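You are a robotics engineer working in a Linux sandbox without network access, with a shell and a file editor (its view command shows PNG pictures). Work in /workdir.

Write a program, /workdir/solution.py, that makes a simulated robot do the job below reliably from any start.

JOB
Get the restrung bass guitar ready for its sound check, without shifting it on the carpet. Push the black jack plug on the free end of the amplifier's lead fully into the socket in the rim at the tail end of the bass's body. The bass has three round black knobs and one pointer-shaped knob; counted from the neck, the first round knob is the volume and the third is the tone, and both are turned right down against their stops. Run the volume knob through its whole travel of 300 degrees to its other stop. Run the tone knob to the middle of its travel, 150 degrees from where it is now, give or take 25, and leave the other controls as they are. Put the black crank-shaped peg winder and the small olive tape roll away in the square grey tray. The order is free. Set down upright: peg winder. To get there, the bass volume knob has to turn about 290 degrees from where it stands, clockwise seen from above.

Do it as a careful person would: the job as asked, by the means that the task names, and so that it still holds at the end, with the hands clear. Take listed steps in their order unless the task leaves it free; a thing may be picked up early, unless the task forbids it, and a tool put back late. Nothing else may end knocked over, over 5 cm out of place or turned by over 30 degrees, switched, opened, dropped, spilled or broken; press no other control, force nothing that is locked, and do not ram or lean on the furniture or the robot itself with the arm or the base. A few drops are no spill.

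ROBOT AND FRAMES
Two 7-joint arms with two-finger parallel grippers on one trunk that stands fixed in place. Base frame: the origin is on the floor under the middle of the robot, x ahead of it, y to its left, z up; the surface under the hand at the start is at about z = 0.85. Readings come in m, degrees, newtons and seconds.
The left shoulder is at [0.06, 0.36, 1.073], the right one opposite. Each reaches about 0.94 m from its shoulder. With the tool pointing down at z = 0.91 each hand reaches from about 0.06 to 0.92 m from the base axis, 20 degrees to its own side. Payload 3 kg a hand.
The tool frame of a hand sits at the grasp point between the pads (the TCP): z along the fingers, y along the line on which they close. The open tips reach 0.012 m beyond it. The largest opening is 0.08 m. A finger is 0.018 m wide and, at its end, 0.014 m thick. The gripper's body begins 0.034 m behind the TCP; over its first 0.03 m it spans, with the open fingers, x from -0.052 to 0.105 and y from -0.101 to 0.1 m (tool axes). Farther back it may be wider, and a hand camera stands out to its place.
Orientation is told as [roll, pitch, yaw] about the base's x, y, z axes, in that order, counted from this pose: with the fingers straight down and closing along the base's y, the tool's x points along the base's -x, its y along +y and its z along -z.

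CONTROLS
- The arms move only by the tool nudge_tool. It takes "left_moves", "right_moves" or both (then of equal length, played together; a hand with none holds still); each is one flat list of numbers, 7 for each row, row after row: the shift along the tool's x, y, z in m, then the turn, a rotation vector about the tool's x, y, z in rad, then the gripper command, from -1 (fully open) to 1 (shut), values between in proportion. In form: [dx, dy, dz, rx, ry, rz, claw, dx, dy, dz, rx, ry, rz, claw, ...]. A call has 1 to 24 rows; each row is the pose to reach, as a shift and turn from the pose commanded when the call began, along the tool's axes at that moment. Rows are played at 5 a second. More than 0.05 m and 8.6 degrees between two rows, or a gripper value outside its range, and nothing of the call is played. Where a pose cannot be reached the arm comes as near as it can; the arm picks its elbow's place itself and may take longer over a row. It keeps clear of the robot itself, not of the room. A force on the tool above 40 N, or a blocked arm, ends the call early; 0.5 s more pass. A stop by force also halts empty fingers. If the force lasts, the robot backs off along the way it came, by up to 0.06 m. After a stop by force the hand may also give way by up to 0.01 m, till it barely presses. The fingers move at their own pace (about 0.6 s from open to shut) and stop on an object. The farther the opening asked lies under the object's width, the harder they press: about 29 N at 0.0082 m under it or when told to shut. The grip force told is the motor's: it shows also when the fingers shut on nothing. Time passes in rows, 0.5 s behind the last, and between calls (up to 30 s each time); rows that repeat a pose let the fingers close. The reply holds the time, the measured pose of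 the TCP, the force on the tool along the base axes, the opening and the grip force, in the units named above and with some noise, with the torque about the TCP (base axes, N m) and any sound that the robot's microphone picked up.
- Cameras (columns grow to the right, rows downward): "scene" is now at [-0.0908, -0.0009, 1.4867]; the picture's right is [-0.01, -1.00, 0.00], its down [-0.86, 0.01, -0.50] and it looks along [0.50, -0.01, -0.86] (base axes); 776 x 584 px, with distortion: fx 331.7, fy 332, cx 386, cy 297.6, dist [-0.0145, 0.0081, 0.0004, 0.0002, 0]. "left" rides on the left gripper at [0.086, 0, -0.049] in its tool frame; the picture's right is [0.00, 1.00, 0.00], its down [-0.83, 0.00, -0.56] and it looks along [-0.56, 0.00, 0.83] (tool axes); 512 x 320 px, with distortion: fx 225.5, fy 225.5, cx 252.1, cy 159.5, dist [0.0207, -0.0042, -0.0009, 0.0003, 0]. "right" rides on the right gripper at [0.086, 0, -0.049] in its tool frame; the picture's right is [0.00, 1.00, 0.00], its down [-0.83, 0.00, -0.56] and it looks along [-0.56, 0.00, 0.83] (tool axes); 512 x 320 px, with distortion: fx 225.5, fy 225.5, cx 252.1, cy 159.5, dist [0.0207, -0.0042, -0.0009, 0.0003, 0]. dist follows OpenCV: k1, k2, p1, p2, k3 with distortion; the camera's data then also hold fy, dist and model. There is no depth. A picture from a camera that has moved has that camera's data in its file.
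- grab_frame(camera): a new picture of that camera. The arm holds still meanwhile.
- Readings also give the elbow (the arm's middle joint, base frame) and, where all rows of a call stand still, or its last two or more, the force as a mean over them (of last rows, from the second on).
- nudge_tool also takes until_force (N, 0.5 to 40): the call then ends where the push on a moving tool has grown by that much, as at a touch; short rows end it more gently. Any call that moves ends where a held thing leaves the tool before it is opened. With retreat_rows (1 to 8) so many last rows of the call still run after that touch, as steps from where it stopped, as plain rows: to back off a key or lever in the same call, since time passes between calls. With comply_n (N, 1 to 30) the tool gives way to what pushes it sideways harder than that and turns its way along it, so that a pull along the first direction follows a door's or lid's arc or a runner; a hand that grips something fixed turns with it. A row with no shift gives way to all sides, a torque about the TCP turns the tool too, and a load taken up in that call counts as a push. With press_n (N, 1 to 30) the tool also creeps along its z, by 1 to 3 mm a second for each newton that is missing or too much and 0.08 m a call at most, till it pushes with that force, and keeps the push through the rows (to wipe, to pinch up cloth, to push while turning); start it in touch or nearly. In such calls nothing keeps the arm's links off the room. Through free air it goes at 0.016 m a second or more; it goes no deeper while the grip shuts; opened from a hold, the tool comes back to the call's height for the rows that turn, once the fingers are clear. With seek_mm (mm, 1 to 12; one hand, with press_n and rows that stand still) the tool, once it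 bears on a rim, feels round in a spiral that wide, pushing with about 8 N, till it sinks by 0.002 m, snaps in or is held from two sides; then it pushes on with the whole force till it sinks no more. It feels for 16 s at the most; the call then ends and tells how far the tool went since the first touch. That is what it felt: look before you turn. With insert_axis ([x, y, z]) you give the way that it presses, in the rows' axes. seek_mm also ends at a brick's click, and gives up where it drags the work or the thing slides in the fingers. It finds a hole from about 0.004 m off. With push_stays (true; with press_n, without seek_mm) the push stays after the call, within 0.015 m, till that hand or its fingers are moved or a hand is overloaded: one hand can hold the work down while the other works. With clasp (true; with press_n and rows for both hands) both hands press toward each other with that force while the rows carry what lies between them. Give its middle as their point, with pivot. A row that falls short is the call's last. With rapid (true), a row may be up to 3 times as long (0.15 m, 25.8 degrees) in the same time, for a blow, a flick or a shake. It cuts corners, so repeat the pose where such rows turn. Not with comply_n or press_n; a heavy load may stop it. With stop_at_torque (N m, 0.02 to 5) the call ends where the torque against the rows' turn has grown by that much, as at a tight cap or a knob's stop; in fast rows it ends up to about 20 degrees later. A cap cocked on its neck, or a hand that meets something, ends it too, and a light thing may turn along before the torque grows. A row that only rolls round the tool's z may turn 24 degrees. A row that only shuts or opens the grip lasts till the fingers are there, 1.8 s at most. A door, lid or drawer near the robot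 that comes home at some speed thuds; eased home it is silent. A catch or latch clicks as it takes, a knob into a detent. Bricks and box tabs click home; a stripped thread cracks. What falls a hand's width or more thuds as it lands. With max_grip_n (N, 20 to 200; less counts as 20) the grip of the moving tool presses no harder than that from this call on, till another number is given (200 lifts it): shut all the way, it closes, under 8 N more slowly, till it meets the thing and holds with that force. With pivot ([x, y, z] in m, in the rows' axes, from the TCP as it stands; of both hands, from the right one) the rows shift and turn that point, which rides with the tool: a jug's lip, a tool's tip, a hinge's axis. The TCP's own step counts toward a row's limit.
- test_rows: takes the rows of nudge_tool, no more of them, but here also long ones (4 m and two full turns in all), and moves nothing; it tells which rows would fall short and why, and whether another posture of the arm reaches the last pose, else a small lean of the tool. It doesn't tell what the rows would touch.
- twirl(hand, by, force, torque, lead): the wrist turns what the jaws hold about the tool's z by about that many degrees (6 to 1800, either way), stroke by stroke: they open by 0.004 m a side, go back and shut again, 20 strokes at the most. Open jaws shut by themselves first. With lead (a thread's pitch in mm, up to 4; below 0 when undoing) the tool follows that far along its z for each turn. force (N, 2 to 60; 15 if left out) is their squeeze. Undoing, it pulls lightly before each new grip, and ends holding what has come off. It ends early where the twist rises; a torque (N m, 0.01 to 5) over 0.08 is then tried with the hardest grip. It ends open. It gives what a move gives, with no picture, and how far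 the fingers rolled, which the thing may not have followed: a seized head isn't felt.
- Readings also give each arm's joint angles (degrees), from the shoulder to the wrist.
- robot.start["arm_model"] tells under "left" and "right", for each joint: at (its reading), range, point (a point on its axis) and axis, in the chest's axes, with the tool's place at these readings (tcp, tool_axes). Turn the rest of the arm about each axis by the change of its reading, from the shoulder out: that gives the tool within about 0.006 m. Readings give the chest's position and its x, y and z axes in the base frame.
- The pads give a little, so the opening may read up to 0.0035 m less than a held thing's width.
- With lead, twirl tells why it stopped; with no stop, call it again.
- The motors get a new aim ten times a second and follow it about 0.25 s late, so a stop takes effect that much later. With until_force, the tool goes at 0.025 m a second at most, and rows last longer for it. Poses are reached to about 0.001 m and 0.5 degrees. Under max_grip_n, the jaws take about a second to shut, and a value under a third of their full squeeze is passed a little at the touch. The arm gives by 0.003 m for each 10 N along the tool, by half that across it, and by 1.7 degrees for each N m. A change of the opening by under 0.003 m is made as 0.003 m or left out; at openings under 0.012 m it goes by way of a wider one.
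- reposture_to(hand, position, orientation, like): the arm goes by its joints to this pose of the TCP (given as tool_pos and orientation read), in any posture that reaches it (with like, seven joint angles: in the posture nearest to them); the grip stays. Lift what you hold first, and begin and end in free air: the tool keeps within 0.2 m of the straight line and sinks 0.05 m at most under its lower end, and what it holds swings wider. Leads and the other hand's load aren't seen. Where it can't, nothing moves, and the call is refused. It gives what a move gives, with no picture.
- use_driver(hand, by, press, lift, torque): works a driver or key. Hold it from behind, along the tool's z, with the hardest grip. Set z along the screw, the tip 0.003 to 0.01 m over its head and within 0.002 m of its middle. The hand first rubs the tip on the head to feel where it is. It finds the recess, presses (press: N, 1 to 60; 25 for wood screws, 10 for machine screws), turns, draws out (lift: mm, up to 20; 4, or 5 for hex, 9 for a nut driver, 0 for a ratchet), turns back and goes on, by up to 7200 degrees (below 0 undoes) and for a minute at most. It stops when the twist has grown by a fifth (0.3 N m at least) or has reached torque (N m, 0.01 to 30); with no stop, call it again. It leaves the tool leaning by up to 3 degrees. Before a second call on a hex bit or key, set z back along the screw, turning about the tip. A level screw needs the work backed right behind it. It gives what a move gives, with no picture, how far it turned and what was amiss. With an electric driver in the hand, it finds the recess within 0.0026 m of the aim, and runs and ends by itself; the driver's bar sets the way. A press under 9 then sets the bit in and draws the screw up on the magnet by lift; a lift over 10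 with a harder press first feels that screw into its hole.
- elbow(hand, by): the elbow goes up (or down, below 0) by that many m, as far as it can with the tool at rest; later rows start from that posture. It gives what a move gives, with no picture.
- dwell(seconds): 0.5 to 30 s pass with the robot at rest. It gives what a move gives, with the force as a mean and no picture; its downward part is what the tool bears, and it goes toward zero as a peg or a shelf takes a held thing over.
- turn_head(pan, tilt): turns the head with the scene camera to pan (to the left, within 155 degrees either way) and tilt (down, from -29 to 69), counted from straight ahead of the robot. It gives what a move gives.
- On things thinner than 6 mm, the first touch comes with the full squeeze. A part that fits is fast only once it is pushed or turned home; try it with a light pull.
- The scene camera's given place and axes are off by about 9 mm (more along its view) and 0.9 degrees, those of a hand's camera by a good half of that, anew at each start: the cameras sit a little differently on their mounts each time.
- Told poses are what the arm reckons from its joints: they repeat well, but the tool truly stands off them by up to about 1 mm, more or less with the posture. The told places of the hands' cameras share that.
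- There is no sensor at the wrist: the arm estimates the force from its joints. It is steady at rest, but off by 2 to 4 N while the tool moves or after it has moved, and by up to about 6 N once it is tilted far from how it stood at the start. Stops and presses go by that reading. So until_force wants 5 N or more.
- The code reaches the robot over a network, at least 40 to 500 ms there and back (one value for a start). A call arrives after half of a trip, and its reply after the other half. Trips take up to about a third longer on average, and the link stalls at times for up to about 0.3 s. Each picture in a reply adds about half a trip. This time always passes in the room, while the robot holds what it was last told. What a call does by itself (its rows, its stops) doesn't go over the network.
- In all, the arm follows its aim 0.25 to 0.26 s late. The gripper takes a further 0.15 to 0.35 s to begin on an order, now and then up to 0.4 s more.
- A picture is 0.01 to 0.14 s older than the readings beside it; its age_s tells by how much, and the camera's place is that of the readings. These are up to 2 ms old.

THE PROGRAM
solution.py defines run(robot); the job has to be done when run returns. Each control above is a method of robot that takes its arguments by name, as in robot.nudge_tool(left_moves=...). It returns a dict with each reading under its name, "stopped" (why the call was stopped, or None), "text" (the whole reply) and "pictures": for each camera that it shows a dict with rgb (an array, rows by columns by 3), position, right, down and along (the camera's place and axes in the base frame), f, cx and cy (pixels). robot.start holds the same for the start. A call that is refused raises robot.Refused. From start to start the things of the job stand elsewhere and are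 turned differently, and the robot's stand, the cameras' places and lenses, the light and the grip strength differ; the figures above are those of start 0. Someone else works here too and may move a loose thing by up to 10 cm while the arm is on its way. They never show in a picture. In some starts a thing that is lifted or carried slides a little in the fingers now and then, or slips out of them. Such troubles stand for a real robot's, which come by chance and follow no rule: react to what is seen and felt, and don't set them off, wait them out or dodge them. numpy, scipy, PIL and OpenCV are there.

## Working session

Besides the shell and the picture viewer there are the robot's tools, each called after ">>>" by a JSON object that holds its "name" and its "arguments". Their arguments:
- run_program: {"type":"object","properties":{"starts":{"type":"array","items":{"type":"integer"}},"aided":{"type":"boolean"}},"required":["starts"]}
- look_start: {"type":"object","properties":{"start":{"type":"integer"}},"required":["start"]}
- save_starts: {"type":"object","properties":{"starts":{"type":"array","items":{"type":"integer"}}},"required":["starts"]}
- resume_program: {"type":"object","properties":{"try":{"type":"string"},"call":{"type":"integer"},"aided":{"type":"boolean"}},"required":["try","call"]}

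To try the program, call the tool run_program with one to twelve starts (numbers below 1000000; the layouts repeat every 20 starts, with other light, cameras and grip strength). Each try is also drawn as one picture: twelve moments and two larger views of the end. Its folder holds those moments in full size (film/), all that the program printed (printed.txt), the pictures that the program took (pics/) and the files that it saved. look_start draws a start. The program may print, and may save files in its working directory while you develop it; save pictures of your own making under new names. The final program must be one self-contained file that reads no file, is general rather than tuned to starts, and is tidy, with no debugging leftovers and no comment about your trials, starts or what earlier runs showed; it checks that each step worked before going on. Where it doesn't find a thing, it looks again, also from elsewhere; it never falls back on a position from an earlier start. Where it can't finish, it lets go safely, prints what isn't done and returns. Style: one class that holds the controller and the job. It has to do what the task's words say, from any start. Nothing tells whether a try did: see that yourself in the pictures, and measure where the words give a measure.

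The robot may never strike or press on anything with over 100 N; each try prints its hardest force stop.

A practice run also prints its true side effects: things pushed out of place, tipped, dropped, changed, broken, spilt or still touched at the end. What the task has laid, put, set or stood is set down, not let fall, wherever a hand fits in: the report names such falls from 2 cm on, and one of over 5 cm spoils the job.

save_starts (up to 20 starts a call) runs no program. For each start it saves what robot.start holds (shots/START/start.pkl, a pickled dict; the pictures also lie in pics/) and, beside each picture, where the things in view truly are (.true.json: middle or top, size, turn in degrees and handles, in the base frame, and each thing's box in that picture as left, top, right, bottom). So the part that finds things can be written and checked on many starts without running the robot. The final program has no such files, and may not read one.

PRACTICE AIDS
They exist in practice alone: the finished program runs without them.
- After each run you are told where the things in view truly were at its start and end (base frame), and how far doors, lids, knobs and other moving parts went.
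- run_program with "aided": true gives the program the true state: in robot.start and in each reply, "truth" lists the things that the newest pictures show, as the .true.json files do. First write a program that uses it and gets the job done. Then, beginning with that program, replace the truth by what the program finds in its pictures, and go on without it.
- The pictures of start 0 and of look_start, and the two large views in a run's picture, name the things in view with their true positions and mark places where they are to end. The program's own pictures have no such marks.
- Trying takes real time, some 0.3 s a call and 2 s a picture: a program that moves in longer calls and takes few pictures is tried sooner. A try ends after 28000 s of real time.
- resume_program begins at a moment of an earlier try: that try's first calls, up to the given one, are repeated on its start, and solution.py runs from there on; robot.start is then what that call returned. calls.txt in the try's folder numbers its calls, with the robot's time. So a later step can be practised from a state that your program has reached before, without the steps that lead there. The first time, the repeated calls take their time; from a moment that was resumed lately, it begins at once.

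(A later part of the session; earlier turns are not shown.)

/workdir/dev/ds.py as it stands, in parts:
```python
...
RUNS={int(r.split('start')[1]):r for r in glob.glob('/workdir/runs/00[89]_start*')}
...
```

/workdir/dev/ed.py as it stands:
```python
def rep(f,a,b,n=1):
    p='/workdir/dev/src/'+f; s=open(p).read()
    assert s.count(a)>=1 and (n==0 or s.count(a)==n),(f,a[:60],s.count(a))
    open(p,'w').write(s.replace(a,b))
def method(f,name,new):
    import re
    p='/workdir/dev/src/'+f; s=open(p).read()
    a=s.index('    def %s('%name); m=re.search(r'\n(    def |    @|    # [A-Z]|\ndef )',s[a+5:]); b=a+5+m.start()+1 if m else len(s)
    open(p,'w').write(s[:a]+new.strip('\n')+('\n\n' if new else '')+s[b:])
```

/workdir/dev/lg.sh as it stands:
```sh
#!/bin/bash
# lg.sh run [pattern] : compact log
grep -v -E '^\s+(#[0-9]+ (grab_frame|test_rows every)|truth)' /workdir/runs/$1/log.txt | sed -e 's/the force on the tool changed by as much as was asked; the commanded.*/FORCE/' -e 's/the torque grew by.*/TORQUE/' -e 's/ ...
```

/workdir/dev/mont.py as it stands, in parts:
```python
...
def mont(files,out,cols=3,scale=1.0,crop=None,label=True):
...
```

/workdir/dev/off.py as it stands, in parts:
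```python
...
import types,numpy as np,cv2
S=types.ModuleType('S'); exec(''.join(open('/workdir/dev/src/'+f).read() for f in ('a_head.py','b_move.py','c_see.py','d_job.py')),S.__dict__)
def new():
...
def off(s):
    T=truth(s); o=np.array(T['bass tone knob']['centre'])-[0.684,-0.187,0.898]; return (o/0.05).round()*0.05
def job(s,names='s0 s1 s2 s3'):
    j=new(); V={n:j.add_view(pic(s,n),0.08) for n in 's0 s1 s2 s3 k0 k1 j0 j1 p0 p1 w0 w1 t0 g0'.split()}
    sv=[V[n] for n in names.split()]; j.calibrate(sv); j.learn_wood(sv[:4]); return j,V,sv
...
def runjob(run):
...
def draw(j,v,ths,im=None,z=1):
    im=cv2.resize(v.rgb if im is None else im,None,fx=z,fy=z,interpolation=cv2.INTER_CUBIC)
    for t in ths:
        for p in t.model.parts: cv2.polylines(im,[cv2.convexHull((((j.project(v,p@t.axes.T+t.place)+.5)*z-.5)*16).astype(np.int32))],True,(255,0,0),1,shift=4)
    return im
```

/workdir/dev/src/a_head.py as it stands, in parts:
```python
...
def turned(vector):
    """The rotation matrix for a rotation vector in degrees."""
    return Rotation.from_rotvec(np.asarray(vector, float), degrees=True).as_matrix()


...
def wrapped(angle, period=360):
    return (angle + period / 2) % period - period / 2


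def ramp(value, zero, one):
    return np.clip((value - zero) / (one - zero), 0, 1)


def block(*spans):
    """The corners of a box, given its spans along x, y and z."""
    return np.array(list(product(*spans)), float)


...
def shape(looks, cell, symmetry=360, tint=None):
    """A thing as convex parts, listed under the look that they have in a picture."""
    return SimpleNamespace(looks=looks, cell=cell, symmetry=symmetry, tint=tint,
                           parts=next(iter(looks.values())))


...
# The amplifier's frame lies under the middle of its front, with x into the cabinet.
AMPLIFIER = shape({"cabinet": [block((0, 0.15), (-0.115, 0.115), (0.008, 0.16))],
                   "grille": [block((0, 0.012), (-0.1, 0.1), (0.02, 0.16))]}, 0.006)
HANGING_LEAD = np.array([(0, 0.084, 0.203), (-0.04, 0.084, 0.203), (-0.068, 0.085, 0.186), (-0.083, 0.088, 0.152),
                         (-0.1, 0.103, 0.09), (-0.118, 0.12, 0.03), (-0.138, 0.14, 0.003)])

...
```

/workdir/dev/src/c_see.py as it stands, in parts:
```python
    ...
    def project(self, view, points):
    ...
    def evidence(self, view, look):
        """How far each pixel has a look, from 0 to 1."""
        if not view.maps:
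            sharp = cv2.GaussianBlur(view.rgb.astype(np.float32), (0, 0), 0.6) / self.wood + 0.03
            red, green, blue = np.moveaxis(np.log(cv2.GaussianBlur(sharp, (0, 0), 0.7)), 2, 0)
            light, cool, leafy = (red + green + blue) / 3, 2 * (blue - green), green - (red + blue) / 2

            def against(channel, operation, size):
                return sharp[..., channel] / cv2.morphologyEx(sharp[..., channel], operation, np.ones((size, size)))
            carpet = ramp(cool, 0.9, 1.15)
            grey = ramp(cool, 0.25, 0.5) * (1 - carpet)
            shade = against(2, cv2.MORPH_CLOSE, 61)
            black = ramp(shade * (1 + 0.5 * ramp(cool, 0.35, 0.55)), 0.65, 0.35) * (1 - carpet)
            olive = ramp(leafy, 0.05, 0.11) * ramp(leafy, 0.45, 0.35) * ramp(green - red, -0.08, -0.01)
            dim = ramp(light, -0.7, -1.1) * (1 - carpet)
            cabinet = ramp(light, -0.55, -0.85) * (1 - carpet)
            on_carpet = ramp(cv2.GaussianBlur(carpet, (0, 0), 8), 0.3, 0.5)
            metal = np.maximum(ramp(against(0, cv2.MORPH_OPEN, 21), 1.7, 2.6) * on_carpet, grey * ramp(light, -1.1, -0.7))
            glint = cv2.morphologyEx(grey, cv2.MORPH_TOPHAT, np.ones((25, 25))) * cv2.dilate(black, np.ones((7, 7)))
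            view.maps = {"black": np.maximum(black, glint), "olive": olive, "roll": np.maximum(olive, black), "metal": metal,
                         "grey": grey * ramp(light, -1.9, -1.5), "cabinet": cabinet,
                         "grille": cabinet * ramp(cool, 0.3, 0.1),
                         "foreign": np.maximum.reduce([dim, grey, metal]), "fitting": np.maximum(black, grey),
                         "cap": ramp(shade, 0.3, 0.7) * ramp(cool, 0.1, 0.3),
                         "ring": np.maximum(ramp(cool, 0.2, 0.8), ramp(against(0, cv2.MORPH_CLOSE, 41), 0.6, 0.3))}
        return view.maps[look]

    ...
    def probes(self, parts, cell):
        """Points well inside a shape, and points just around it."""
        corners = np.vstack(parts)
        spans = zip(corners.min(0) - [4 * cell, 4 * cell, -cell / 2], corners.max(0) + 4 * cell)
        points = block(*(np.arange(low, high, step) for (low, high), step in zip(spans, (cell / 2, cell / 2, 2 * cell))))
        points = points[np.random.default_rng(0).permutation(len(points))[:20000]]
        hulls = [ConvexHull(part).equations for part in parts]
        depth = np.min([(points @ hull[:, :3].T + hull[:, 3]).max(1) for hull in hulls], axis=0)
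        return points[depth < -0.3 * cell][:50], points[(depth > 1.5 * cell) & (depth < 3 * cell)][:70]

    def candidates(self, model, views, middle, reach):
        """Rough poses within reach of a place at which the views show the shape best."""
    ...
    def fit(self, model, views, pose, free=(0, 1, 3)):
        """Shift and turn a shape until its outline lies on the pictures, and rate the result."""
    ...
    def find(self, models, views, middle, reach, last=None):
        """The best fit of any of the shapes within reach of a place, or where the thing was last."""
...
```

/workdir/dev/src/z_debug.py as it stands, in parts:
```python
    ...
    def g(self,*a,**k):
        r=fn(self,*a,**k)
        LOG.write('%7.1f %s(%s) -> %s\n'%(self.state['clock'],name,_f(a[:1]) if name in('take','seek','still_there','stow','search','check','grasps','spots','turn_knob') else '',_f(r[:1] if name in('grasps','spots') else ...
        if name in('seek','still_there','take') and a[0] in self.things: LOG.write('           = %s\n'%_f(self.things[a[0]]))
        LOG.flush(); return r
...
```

```bash
cd /workdir/dev; W=170 ./lg.sh 011_start41 | awk '/hold_bass/{c++} c>=1' | head -60; cat ../runs/011_start41/printed.txt | tail -20; ls ../runs/011_start41
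```

```text
  608.9 hold_bass() -> None
   #388 r [0.7024,-0.256,0.96] [3.6,-0.6,68.7] F[-0.3,0.5,-0.4] M-0.25 gap 0.0796  
   #389 r [0.7546,-0.2084,0.9279] [0.0,-5.0,147.2] F[-1.4,0.7,1.4] M-0.01 gap 0.0796  
   #391 r [0.7356,-0.223,0.9134] [-0.1,-12.0,107.3] F[0.2,-0.7,1.4] M-0.11 gap 0.0796  
  619.5 find_socket() -> [[0.7239,-0.1901,0.868],arr]
   #393 r [0.7357,-0.2224,0.9595] [-0.1,-12.0,107.4] F[-0.2,-0.1,-1.8] M-0.1 gap 0.0796  
   #394 r [0.5875,-0.3498,0.9605] [0.1,0.1,0.1] F[-0.4,2.5,0.7] M-0.2 gap 0.0796  
  625.4 still_there([plug]) -> True
           = Thing([0.5989,-0.3499,0.85] -0 q0.77 c259)
   #396 r [0.5868,-0.3501,0.8832] [-0.3,-0.1,0.0] F[0.6,1.7,3.4] M-0.09 gap 0.0546  
   #398 r [0.5863,-0.3498,0.8647] [0.0,-0.1,-0.1] F[0.2,0.1,1.3] M0.05 gap 0.0296 {'until_force': 8} 
   #399 r [0.5869,-0.3497,0.8637] [0.0,-0.1,-0.1] F[-0.1,-0.2,1.0] M0.03 gap 0.0109 {'max_grip_n': 200} 
  629.7 take([plug]) -> True
           = Thing([0.5989,-0.3499,0.85] -0 q0.77 c259)
  629.7 take_plug() -> [-0.0425,0.0,0.0075]
   #401 r [0.5868,-0.3497,0.8842] [0.0,-0.1,-0.1] F[-1.7,0.4,0.2] M-0.25 gap 0.0109  
   #402 r [0.7566,-0.2343,0.8723] [-0.2,-3.3,126.9] F[-1.5,-0.2,-0.1] M-0.01 gap 0.0109  
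   #404 r [0.7529,-0.227,0.8727] [0.2,-3.6,127.3] F[-0.5,0.5,-0.2] M0.01 gap 0.0109  
   #405 r [0.734,-0.2045,0.8752] [0.1,-3.6,127.8] F[-2.0,-1.4,1.7] M-0.01 gap 0.0109 {'until_force': 8} stopped in row 9 (right hand): FORCE
   #406 r [0.7315,-0.2018,0.8756] [-0.1,-2.9,127.1] F[15.3,-18.5,2.2] M-0.01 gap 0.0109 {'press_n': 24,'insert_axis': [-1,0,0]} heard: snap
  642.3 insert() -> True
   #407 r [0.7278,-0.1961,0.8747] [0.0,-3.4,127.2] F[5.2,-8.5,1.2] M-0.12 gap 0.0211  
   #408 r [0.726,-0.1936,0.9101] [0.0,-3.4,127.7] F[-0.6,0.3,0.2] M-0.21 gap 0.0211  
   #409 r [0.7258,-0.1931,0.9605] [-0.1,-3.3,127.7] F[-1.3,-0.9,-0.6] M-0.03 gap 0.08  
   #410 r [0.7172,-0.2236,0.928] [0.2,0.1,77.2] F[0.8,-1.3,1.0] M-0.14 gap 0.08  
   #412 r [0.7594,-0.1966,0.9278] [-0.1,0.0,167.3] F[-1.1,0.0,1.2] M-0.1 gap 0.08  
   #414 l [0.5106,-0.0575,1.0904] [-0.1,0.0,0.0] F[1.7,-1.2,-1.4] M0.09 gap 0.0  
   #415 r [0.7592,-0.1964,1.1] [-0.2,0.0,167.3] F[-0.8,0.8,-0.8] M-0.12 gap 0.08  
   #416 l [0.5105,-0.0576,1.0998] [-0.1,-0.1,0.0] F[1.2,2.0,0.5] M-0.07 gap 0.0  
END 656.3
Not done: putting the winder and the tape away: the winder and the tape are not both in the tray
Not done: setting the knobs: the volume is turned by 137 degrees and the tone by 145
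calls.txt
film
film.png
log.txt
pics
printed.txt
solution.py
```

```bash
cd /workdir/dev; cat t2.py; cat mont.py ds.py; cat > t7.py <<'E'
from off import *
ims=[]
for run in ('011_start58','011_start41','010_start40'):
    j,V,sv=runjob(run)
    ims+=[sv[1].rgb,(np.dstack([j.evidence(sv[1],'grille')]*3)*255).astype(np.uint8),sv[0].rgb]
mont(ims,3) if False else cv2.imwrite('/tmp/m.png',np.vstack([np.hstack(ims[i:i+3]) for i in (0,3,6)])[...,::-1])
E
rm -f /tmp/m.png; python3 t7.py
```

```text
from off import *
from multiprocessing import Pool
cv2.setNumThreads(1)
def one(s):
    t=time.time(); j,V,sv=job(s); T=truth(s); o=off(s); out='%d cal %.1fs'%(s,time.time()-t)
    def rep(n,th,p,y=None,per=360):
        return ' | %s %s %s q%.2f'%(n,((th.place-p)[:2]*1000).round().astype(int).tolist(),'' if y is None else '%.0f'%S.wrapped(th.yaw-y,per),th.quality)
    W=T['peg winder']; y=np.radians(W['yaw']); wp=np.array(W['centre'])+0.015*np.array([np.cos(y),np.sin(y),0])
    mid=[0.58,-0.62,0.85]; t=time.time()
    out+=rep('W',j.find([S.WINDER],sv,mid,0.36),wp,W['yaw'])
    out+=rep('T',j.find([S.TAPE],sv,mid,0.36),np.array(T['olive masking tape roll']['centre']))
    out+=rep('G',j.find([S.TRAY],sv,mid,0.36),np.array(T['grey tray']['centre']),T['grey tray']['yaw'],180)
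    out+=rep('K',j.find([S.KNOBS],sv,[0.62,-0.15,0.85],0.25),o+[0.684,-0.1865,0],0)
    out+=rep('P',j.find([S.PLUG],sv,[0.62,-0.38,0.85],0.22),o+[0.5992,-0.3992,0],0)
    out+=rep('A',j.find([S.AMPLIFIER],sv,[0.8,-0.62,0.85],0.25),o+[0.828,-0.66,0],0)
    return out+' %.1fs'%(time.time()-t)
if __name__=='__main__':
    for r in Pool(2).imap(one,sorted(RUNS)): print(r,flush=True)
import sys,glob
from PIL import Image, ImageDraw
def mont(files,out,cols=3,scale=1.0,crop=None,label=True):
    ims=[Image.open(f).convert('RGB') if isinstance(f,str) else Image.fromarray(f) for f in files]
    if crop: ims=[i.crop(crop) for i in ims]
    ims=[i.resize((int(i.width*scale),int(i.height*scale)),Image.LANCZOS) for i in ims]
    w=max(i.width for i in ims);h=max(i.height for i in ims)
    im=Image.new('RGB',(w*cols,h*((len(ims)+cols-1)//cols)))
    for k,i in enumerate(ims):
        if label: ImageDraw.Draw(i).text((2,2),'/'.join(files[k].split('/')[-3::2]) if isinstance(files[k],str) else str(k),fill=(255,255,0))
        im.paste(i,((k%cols)*w,(k//cols)*h))
    im.save(out)
if __name__=='__main__':
    mont(sys.argv[4:],sys.argv[1],int(sys.argv[2]),float(sys.argv[3]))
import glob,pickle,json,numpy as np
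RUNS={int(r.split('start')[1]):r for r in glob.glob('/workdir/runs/00[89]_start*')}
def pic(s,n): return pickle.load(open(f'{RUNS[s]}/{n}.pkl','rb'))['pic']
def truth(s): return json.load(open(f'{RUNS[s]}/truth.json'))
```

View /tmp/m.png

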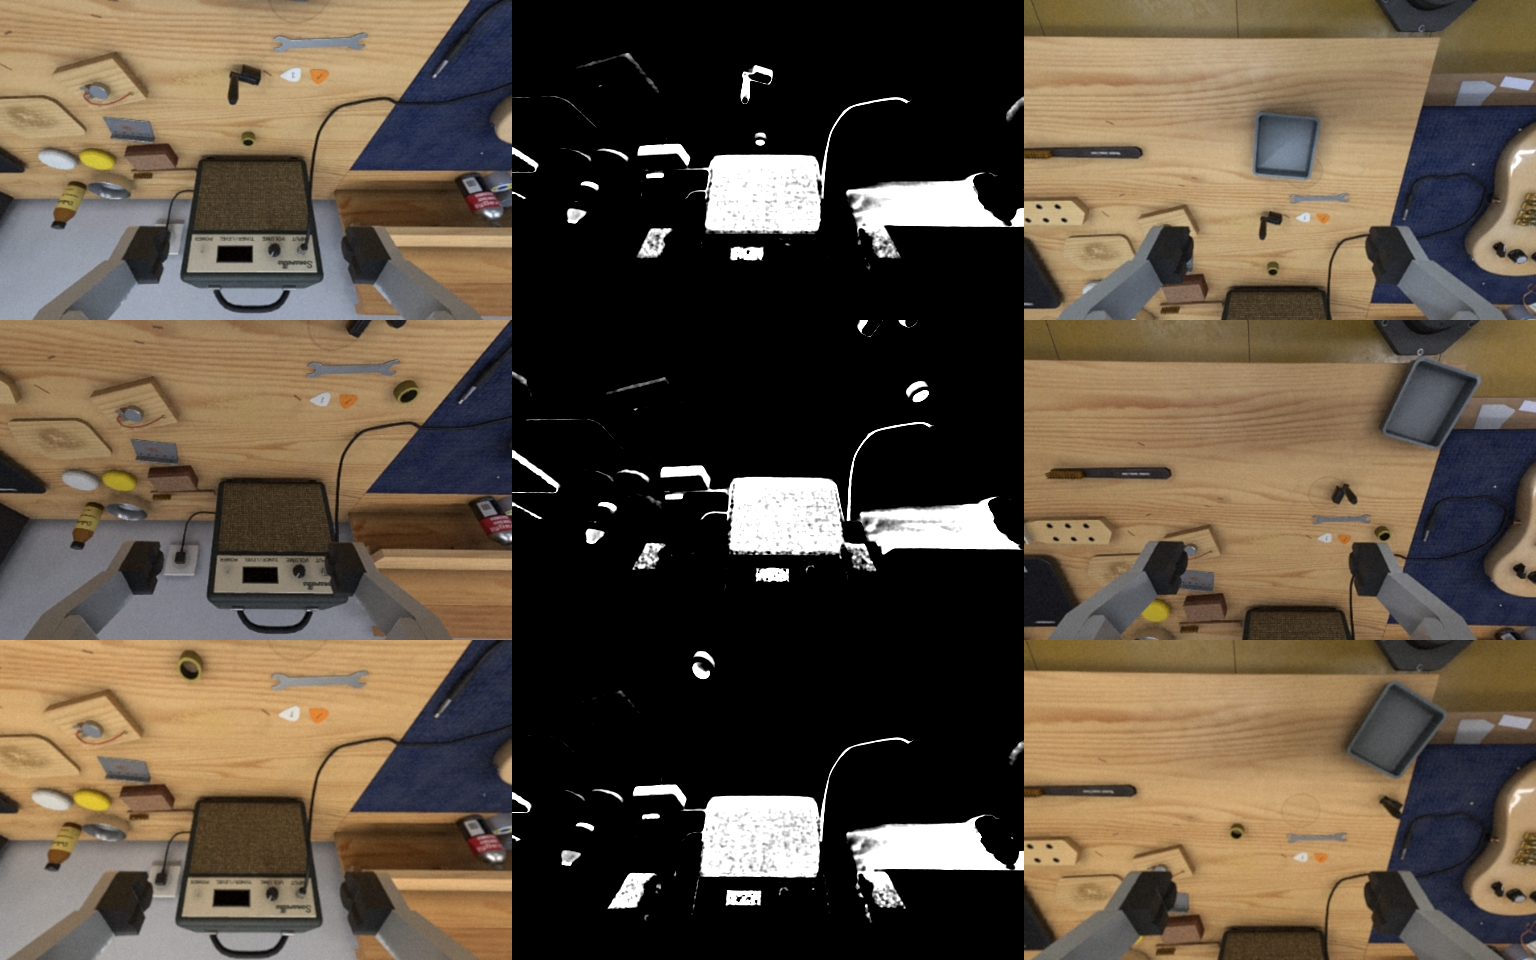

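```bash
cd /workdir/dev; python3 - <<'E'
from ed import *
rep('a_head.py','''AMPLIFIER = shape({"cabinet": [block((0, 0.15), (-0.115, 0.115), (0.008, 0.16))],
                   "grille": [block((0, 0.012), (-0.1, 0.1), (0.02, 0.16))]}, 0.006)''','''AMPLIFIER = shape({"grille": [block((0, 0.012), (-0.112, 0.112), (0.008, 0.168))]}, 0.008, 180)''')
rep('c_see.py','''            cabinet = ramp(light, -0.55, -0.85) * (1 - carpet)
''','')
rep('c_see.py','''"cabinet": cabinet,
                         "grille": cabinet * ramp(cool, 0.3, 0.1),''','''
                         "grille": ramp(light, -0.55, -0.85) * ramp(cool, 0.3, 0.1),''')
E
cat > t7.py <<'E'
from off import *
ims=[]
def test(tag,j,sv,o):
    t=time.time(); a=j.find([S.AMPLIFIER],sv,[0.6,-0.58,0.85],0.4)
    print(tag,((a.place-o-[0.828,-0.66,0.85])*1000).round(),round(a.yaw),'%.2f'%a.quality,'%.1fs'%(time.time()-t)); return a
for run,o in (('011_start58',[0,0,0]),('011_start41',[0,0.05,0]),('010_start40',[0,0,0])):
    j,V,sv=runjob(run); a=test(run,j,sv,np.array(o))
    ims+=[draw(j,sv[k],[a]) for k in (1,0,2)]
for s in sorted(RUNS):
    j,V,sv=job(s); a=test(s,j,sv,off(s))
ims+=[draw(j,sv[k],[a]) for k in (1,0,2)]
mont(ims,'/tmp/m.png',3)
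E
rm -f /tmp/m.png; python3 t7.py
```

```text
011_start58 [ 8. -5.  0.] -180 0.85 0.4s
011_start41 [ 0. -5.  0.] 1 0.82 0.3s
010_start40 [9. 2. 0.] -180 0.83 0.3s
20 [ 0. -3.  0.] 1 0.82 0.3s
21 [10. -3.  0.] 179 0.79 0.3s
22 [-22.  -1.   0.] 140 0.40 0.3s
23 [10. -9.  0.] 180 0.83 0.3s
24 [-3. -7.  0.] 0 0.82 0.3s
25 [ 0. -4.  0.] 0 0.80 0.3s
26 [-6. -7.  0.] -1 0.87 0.3s
27 [ 8. -7.  0.] 179 0.75 0.3s
28 [ 9. -3.  0.] 179 0.80 0.3s
29 [-4.  8.  0.] -1 0.76 0.3s
30 [-4. -7.  0.] 1 0.88 0.3s
31 [ 0. -4.  0.] 0 0.82 0.3s
32 [-3. -7.  0.] 1 0.90 0.3s
33 [-1. -5.  0.] 0 0.81 0.3s
34 [117. 416.   0.] 2 0.92 0.3s
35 [-2. -4.  0.] 2 0.83 0.3s
36 [-588. -255.    0.] -9 0.39 0.3s
37 [-2. -6.  0.] 0 0.76 0.3s
38 [-1. -8.  0.] 0 0.81 0.3s
39 [9. 4. 0.] -179 0.69 0.3s
```

```bash
cd /workdir/dev; cat > t7b.py <<'E'
from off import *
ims=[]
for s in (22,34,36,39):
    j,V,sv=job(s); a=j.find([S.AMPLIFIER],sv,[0.6,-0.58,0.85],0.4)
    b=j.fit(S.AMPLIFIER,sv,(*(off(s)+[0.828,-0.665,0.85]),0)); print(s,a.cover,a.quality,b.cover,b.quality,b.place,b.yaw, j.candidates(S.AMPLIFIER,sv,np.array([0.6,-0.58,0.85]),0.4))
    ims+=[draw(j,sv[1],[a,b]),draw(j,sv[1],[],(np.dstack([j.evidence(sv[1],'grille')]*3)*255).astype(np.uint8)),draw(j,sv[2],[a,b])]
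mont(ims,'/tmp/m.png',3,0.8)
E
rm -f /tmp/m.png; python3 t7b.py
```

```text
22 689.1484756469727 0.3999314308166504 1527.518569946289 0.8214051723480225 [ 0.87675007 -0.66915305  0.85      ] 0.2678571428571388 [array([ 0.896     , -0.58      ,  0.85      , 68.18181818]), array([ 0.824     , -0.564     ,  0.85      , 81.81818182]), array([ 0.968     , -0.604     ,  0.85      , 68.18181818]), array([  0.848     ,  -0.636     ,   0.85      , 122.72727273])]
34 2205.4991455078125 0.916460394859314 1896.383430480957 0.9171526432037354 [ 0.77725    -0.69899299  0.85      ] -0.0669642857142776 [array([ 0.872     , -0.204     ,  0.85      , 95.45454545]), array([ 0.76      , -0.74      ,  0.85      , 40.90909091]), array([ 0.768, -0.668,  0.85 ,  0.   ]), array([ 0.872     , -0.268     ,  0.85      , 40.90909091])]
36 810.9565410614014 0.39148128032684326 866.0870361328125 0.6986008882522583 [ 0.92400164 -0.66564024  0.85      ] 1.3392857142857224 [array([ 0.36, -0.86,  0.85,  0.  ]), array([ 0.904     , -0.556     ,  0.85      , 68.18181818]), array([ 0.976     , -0.58      ,  0.85      , 68.18181818]), array([  0.368     ,  -0.932     ,   0.85      , 177.27272727])]
39 2223.37548828125 0.6944318413734436 2513.5936889648438 0.7454891204833984 [ 0.87400002 -0.61526402  0.85      ] 0.1339285714285836 [array([ 0.864     , -0.556     ,  0.85      , 40.90909091]), array([ 0.944     , -0.54      ,  0.85      , 68.18181818]), array([ 0.872     , -0.54      ,  0.85      , 95.45454545]), array([ 0.328, -0.892,  0.85 ,  0.   ])]
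```

View /tmp/m.png

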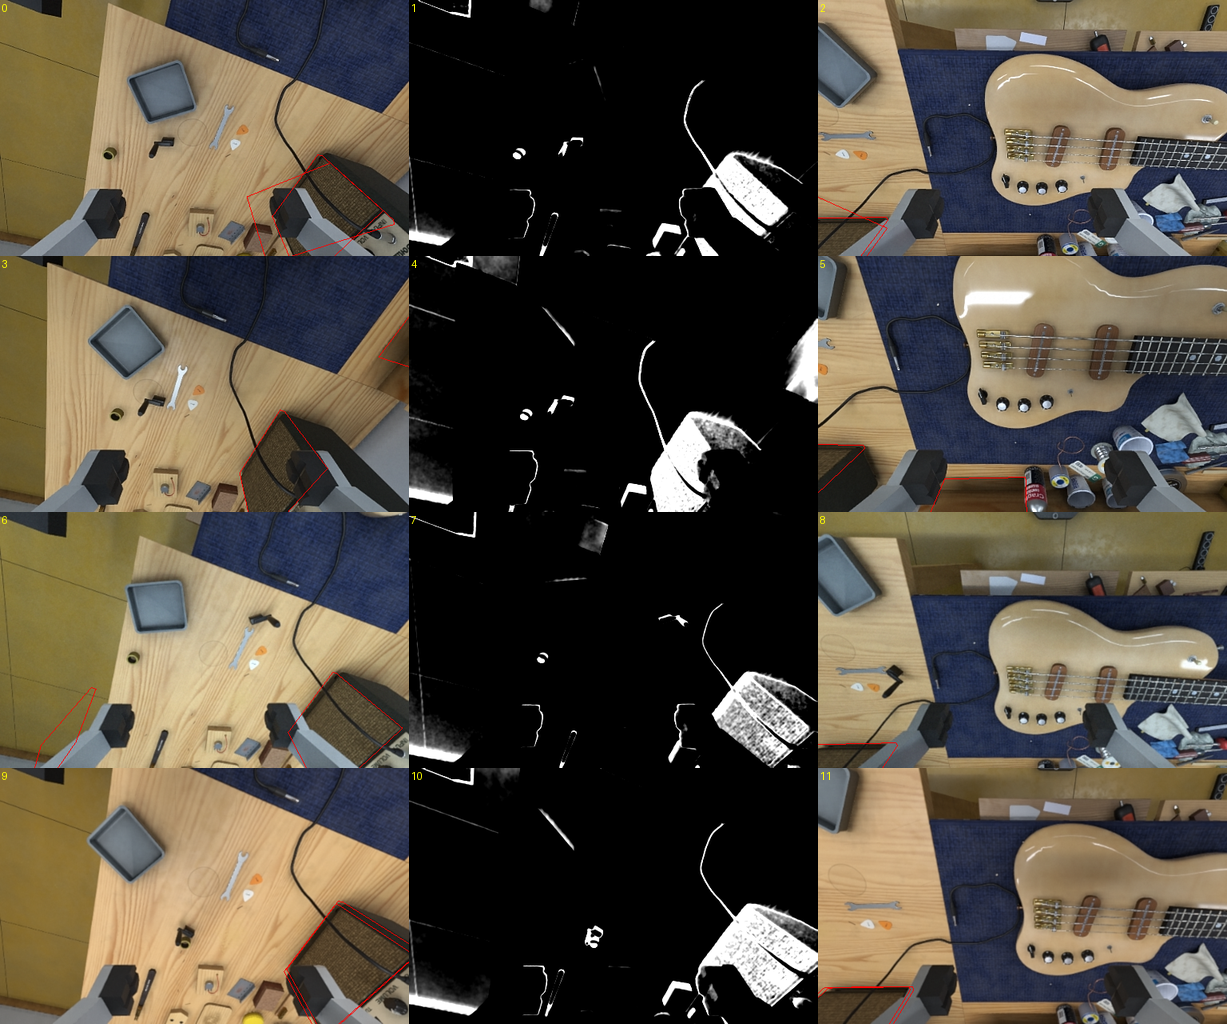

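```bash
cd /workdir/dev; python3 - <<'E'
from ed import *
rep('a_head.py','block((0, 0.012), (-0.112, 0.112), (0.008, 0.168))','block((-0.005, 0.005), (-0.112, 0.112), (0.008, 0.168))')
rep('c_see.py','''        spans = zip(corners.min(0) - [4 * cell, 4 * cell, -cell / 2], corners.max(0) + 4 * cell)
''','''        pad = 4 * cell * (np.ptp(corners, axis=0) > 2 * cell)
        spans = zip(corners.min(0) - [*pad[:2], -cell / 2], corners.max(0) + pad)
''')
E
sed -i 's/\[0.6,-0.58,0.85\],0.4/[0.8,-0.65,0.85],0.3/; s/0.828,-0.66,0.85/0.833,-0.665,0.85/' t7.py; rm -f /tmp/m.png; python3 t7.py
```

```text
011_start58 [-4. -0.  0.] 1 0.85 0.4s
011_start41 [ 0. -0.  0.] -179 0.82 0.3s
010_start40 [-3. -1.  0.] 1 0.81 0.3s
20 [-1.  2.  0.] 0 0.82 0.3s
21 [-1. 29.  0.] 179 0.82 0.3s
22 [-2. -3.  0.] 0 0.84 0.3s
23 [-3. -2.  0.] -179 0.74 0.3s
24 [-3. -1.  0.] 179 0.82 0.3s
25 [1. 1. 0.] -179 0.78 0.3s
26 [-5. -1.  0.] -1 0.88 0.3s
27 [-3. -1.  0.] 1 0.74 0.2s
28 [-3. 15.  0.] 178 0.95 0.2s
29 [-3. 13.  0.] 0 0.72 0.3s
30 [-3. -1.  0.] 0 0.88 0.3s
31 [ 0. 11.  0.] 180 0.93 0.2s
32 [-2. -2.  0.] 1 0.90 0.3s
33 [-1. -0.  0.] -178 0.77 0.2s
34 [-1. 17.  0.] 0 0.91 0.2s
35 [-2.  1.  0.] -179 0.83 0.3s
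36 [-3. -1.  0.] 0 0.71 0.3s
37 [-3. -0.  0.] 2 0.73 0.3s
38 [-2. -3.  0.] -1 0.82 0.3s
39 [-3.  0.  0.] -180 0.74 0.3s
```

```bash
cd /workdir/dev; cat > t8.py <<'E'
from off import *
ims=[]
L=np.array([(0, 0.09, 0.203), (-0.043, 0.09, 0.203), (-0.071, 0.091, 0.186), (-0.086, 0.094, 0.152),
                         (-0.103, 0.109, 0.09), (-0.121, 0.126, 0.03), (-0.141, 0.146, 0.003)])
for run in ('011_start41','010_start40'):
    j,V,sv=runjob(run); a=j.find([S.AMPLIFIER],sv,[0.8,-0.65,0.85],0.3); ax=S.turned([0,0,S.wrapped(a.yaw,180)])
    for k in (1,2,3):
        im=draw(j,sv[k],[a],z=1)
        for p in j.project(sv[k],L@ax.T+a.place): cv2.circle(im,tuple(np.round(p).astype(int).tolist()),2,(0,255,0),-1)
        ims.append(im)
mont(ims,'/tmp/m.png',3)
E
rm -f /tmp/m.png; python3 t8.py
```

```text
(no output)
```

View /tmp/m.png

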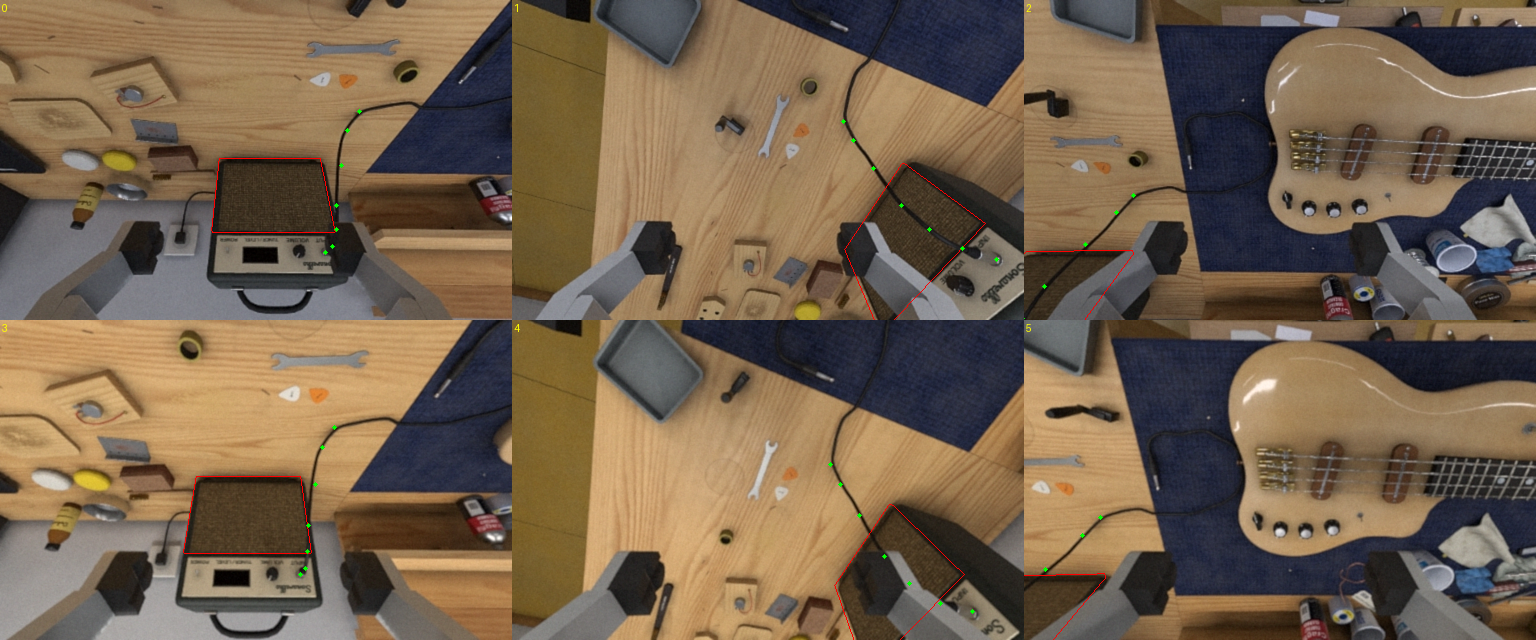

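```bash
cd /workdir/dev; python3 - <<'E'
from ed import *
rep('a_head.py','''HANGING_LEAD = np.array([(0, 0.084, 0.203), (-0.04, 0.084, 0.203), (-0.068, 0.085, 0.186), (-0.083, 0.088, 0.152),
                         (-0.1, 0.103, 0.09), (-0.118, 0.12, 0.03), (-0.138, 0.14, 0.003)])''','''HANGING_LEAD = np.array([(0, 0.09, 0.203), (-0.043, 0.09, 0.203), (-0.071, 0.091, 0.186), (-0.086, 0.094, 0.152),
                         (-0.103, 0.109, 0.09), (-0.121, 0.126, 0.03), (-0.141, 0.146, 0.003)])''')
E
for r in 010_start40 011_start41 011_start58; do echo $r; grep -n -E "stow\(|grab_frame|seek\(\[winder|search\(" ../runs/$r/log.txt | sed -e 's/grab_frame.*//' | awk '{ $1=""; printf "%s;", $0}' | cut -c1-900; echo; done
```

```text
010_start40
 #3; #5; #7; #9; #11; 16.0 seek([winder]) -> True; #14; #16; #22; 38.6 stow([winder]) -> None; #29; 40.7 seek([winder]) -> True; #32; 45.0 seek([winder]) -> True; 45.0 stow([winder]) -> None; #34; 46.2 seek([winder]) -> True; #37; #39; #45; 66.0 stow([tape]) -> None; #52; #54; #56; #96; #98;

011_start41
 #3; #5; #7; #9; #11; 16.9 seek([winder]) -> True; #14; #16; #22; 41.4 stow([tape]) -> None; #29; #31; 46.5 search([tape]) -> None; #34; #36; #42; 62.7 stow([winder]) -> None; #49; #51; 67.4 seek([winder]) -> False; #53; #55; 71.5 seek([winder]) -> False; #57; #59; #61; #63; #65; 86.4 seek([winder]) -> False; #67; #70; #72; #74; 105.0 seek([winder]) -> True; 105.0 search([winder]) -> None; #78; 114.2 seek([winder]) -> False; #80; #82; 119.1 seek([winder]) -> False; #84; #86; 123.4 seek([winder]) -> True; 123.4 search([winder]) -> None; 123.4 stow([winder]) -> None; #88; #90; 128.1 seek([winder]) -> True; 128.1 search([winder]) -> None; #93; 129.7 seek([winder]) -> False; #95; #97; 134.0 seek([winder]) -> False; #99; #101; 139.8 seek([winder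]) -> True; 139.8 search([winder]) -> None; 139.8 stow([winder]) -> None; #103; #105; 144.6 seek([winder]) -> True; 144.6 search([winder]) -> None; #1

011_start58
 #3; #5; #7; #9; #11; 19.5 seek([winder]) -> True; #14; #16; #22; 51.3 stow([tape]) -> None; #29; #31; 57.3 search([tape]) -> None; #34; #36; #42; 78.6 stow([winder]) -> None; #49; #51; 84.7 seek([winder]) -> False; #53; #55; 90.5 seek([winder]) -> True; 90.5 search([winder]) -> None; #58; 94.4 seek([winder]) -> False; #60; #62; 100.1 seek([winder]) -> False; #64; #66; 106.3 seek([winder]) -> True; 106.3 search([winder]) -> None; 106.3 stow([winder]) -> None; #68; #70; 113.0 seek([winder]) -> True; 113.0 search([winder]) -> None; #73; 116.6 seek([winder]) -> True; 116.6 stow([winder]) -> None; #75; #77; 122.5 seek([winder]) -> False; #79; #81; 127.9 seek([winder]) -> True; 127.9 search([winder]) -> None; #83; #86; #126; #129; #144; #147; #149; #152; #154; #156; #158; #160; #162; #164; #166; #168; #170; 319.4 search([plug]) -> None; #175; #177; #180; #182; #187; #190; #192; #194; 369.3 se
```

```bash
cd /workdir/dev; cat > t9.py <<'E'
from off import *
def ev2(j,v):
    sharp=cv2.GaussianBlur(v.rgb.astype(np.float32),(0,0),0.6)/j.wood+0.03
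    lb=np.log(sharp[...,2])
    band=cv2.GaussianBlur(lb,(0,0),7)-lb
    return S.ramp(band,-0.1,0.3)
ims=[]
for run,ks in (('011_start41',(49,51,53)),('011_start58',(49,51,53)),('010_start40',(29,32))):
    j,V,sv=runjob(run)
    for k in ks:
        v=V[k]; g=lambda e:(np.dstack([e]*3)*255).astype(np.uint8)
        ims.append(np.hstack([x[20:240,146:366] for x in (v.rgb,g(j.evidence(v,'black')),g(ev2(j,v)))]))
mont(ims,'/tmp/m.png',2,1.1)
E
rm -f /tmp/m.png; python3 t9.py
```

```text
(no output)
```

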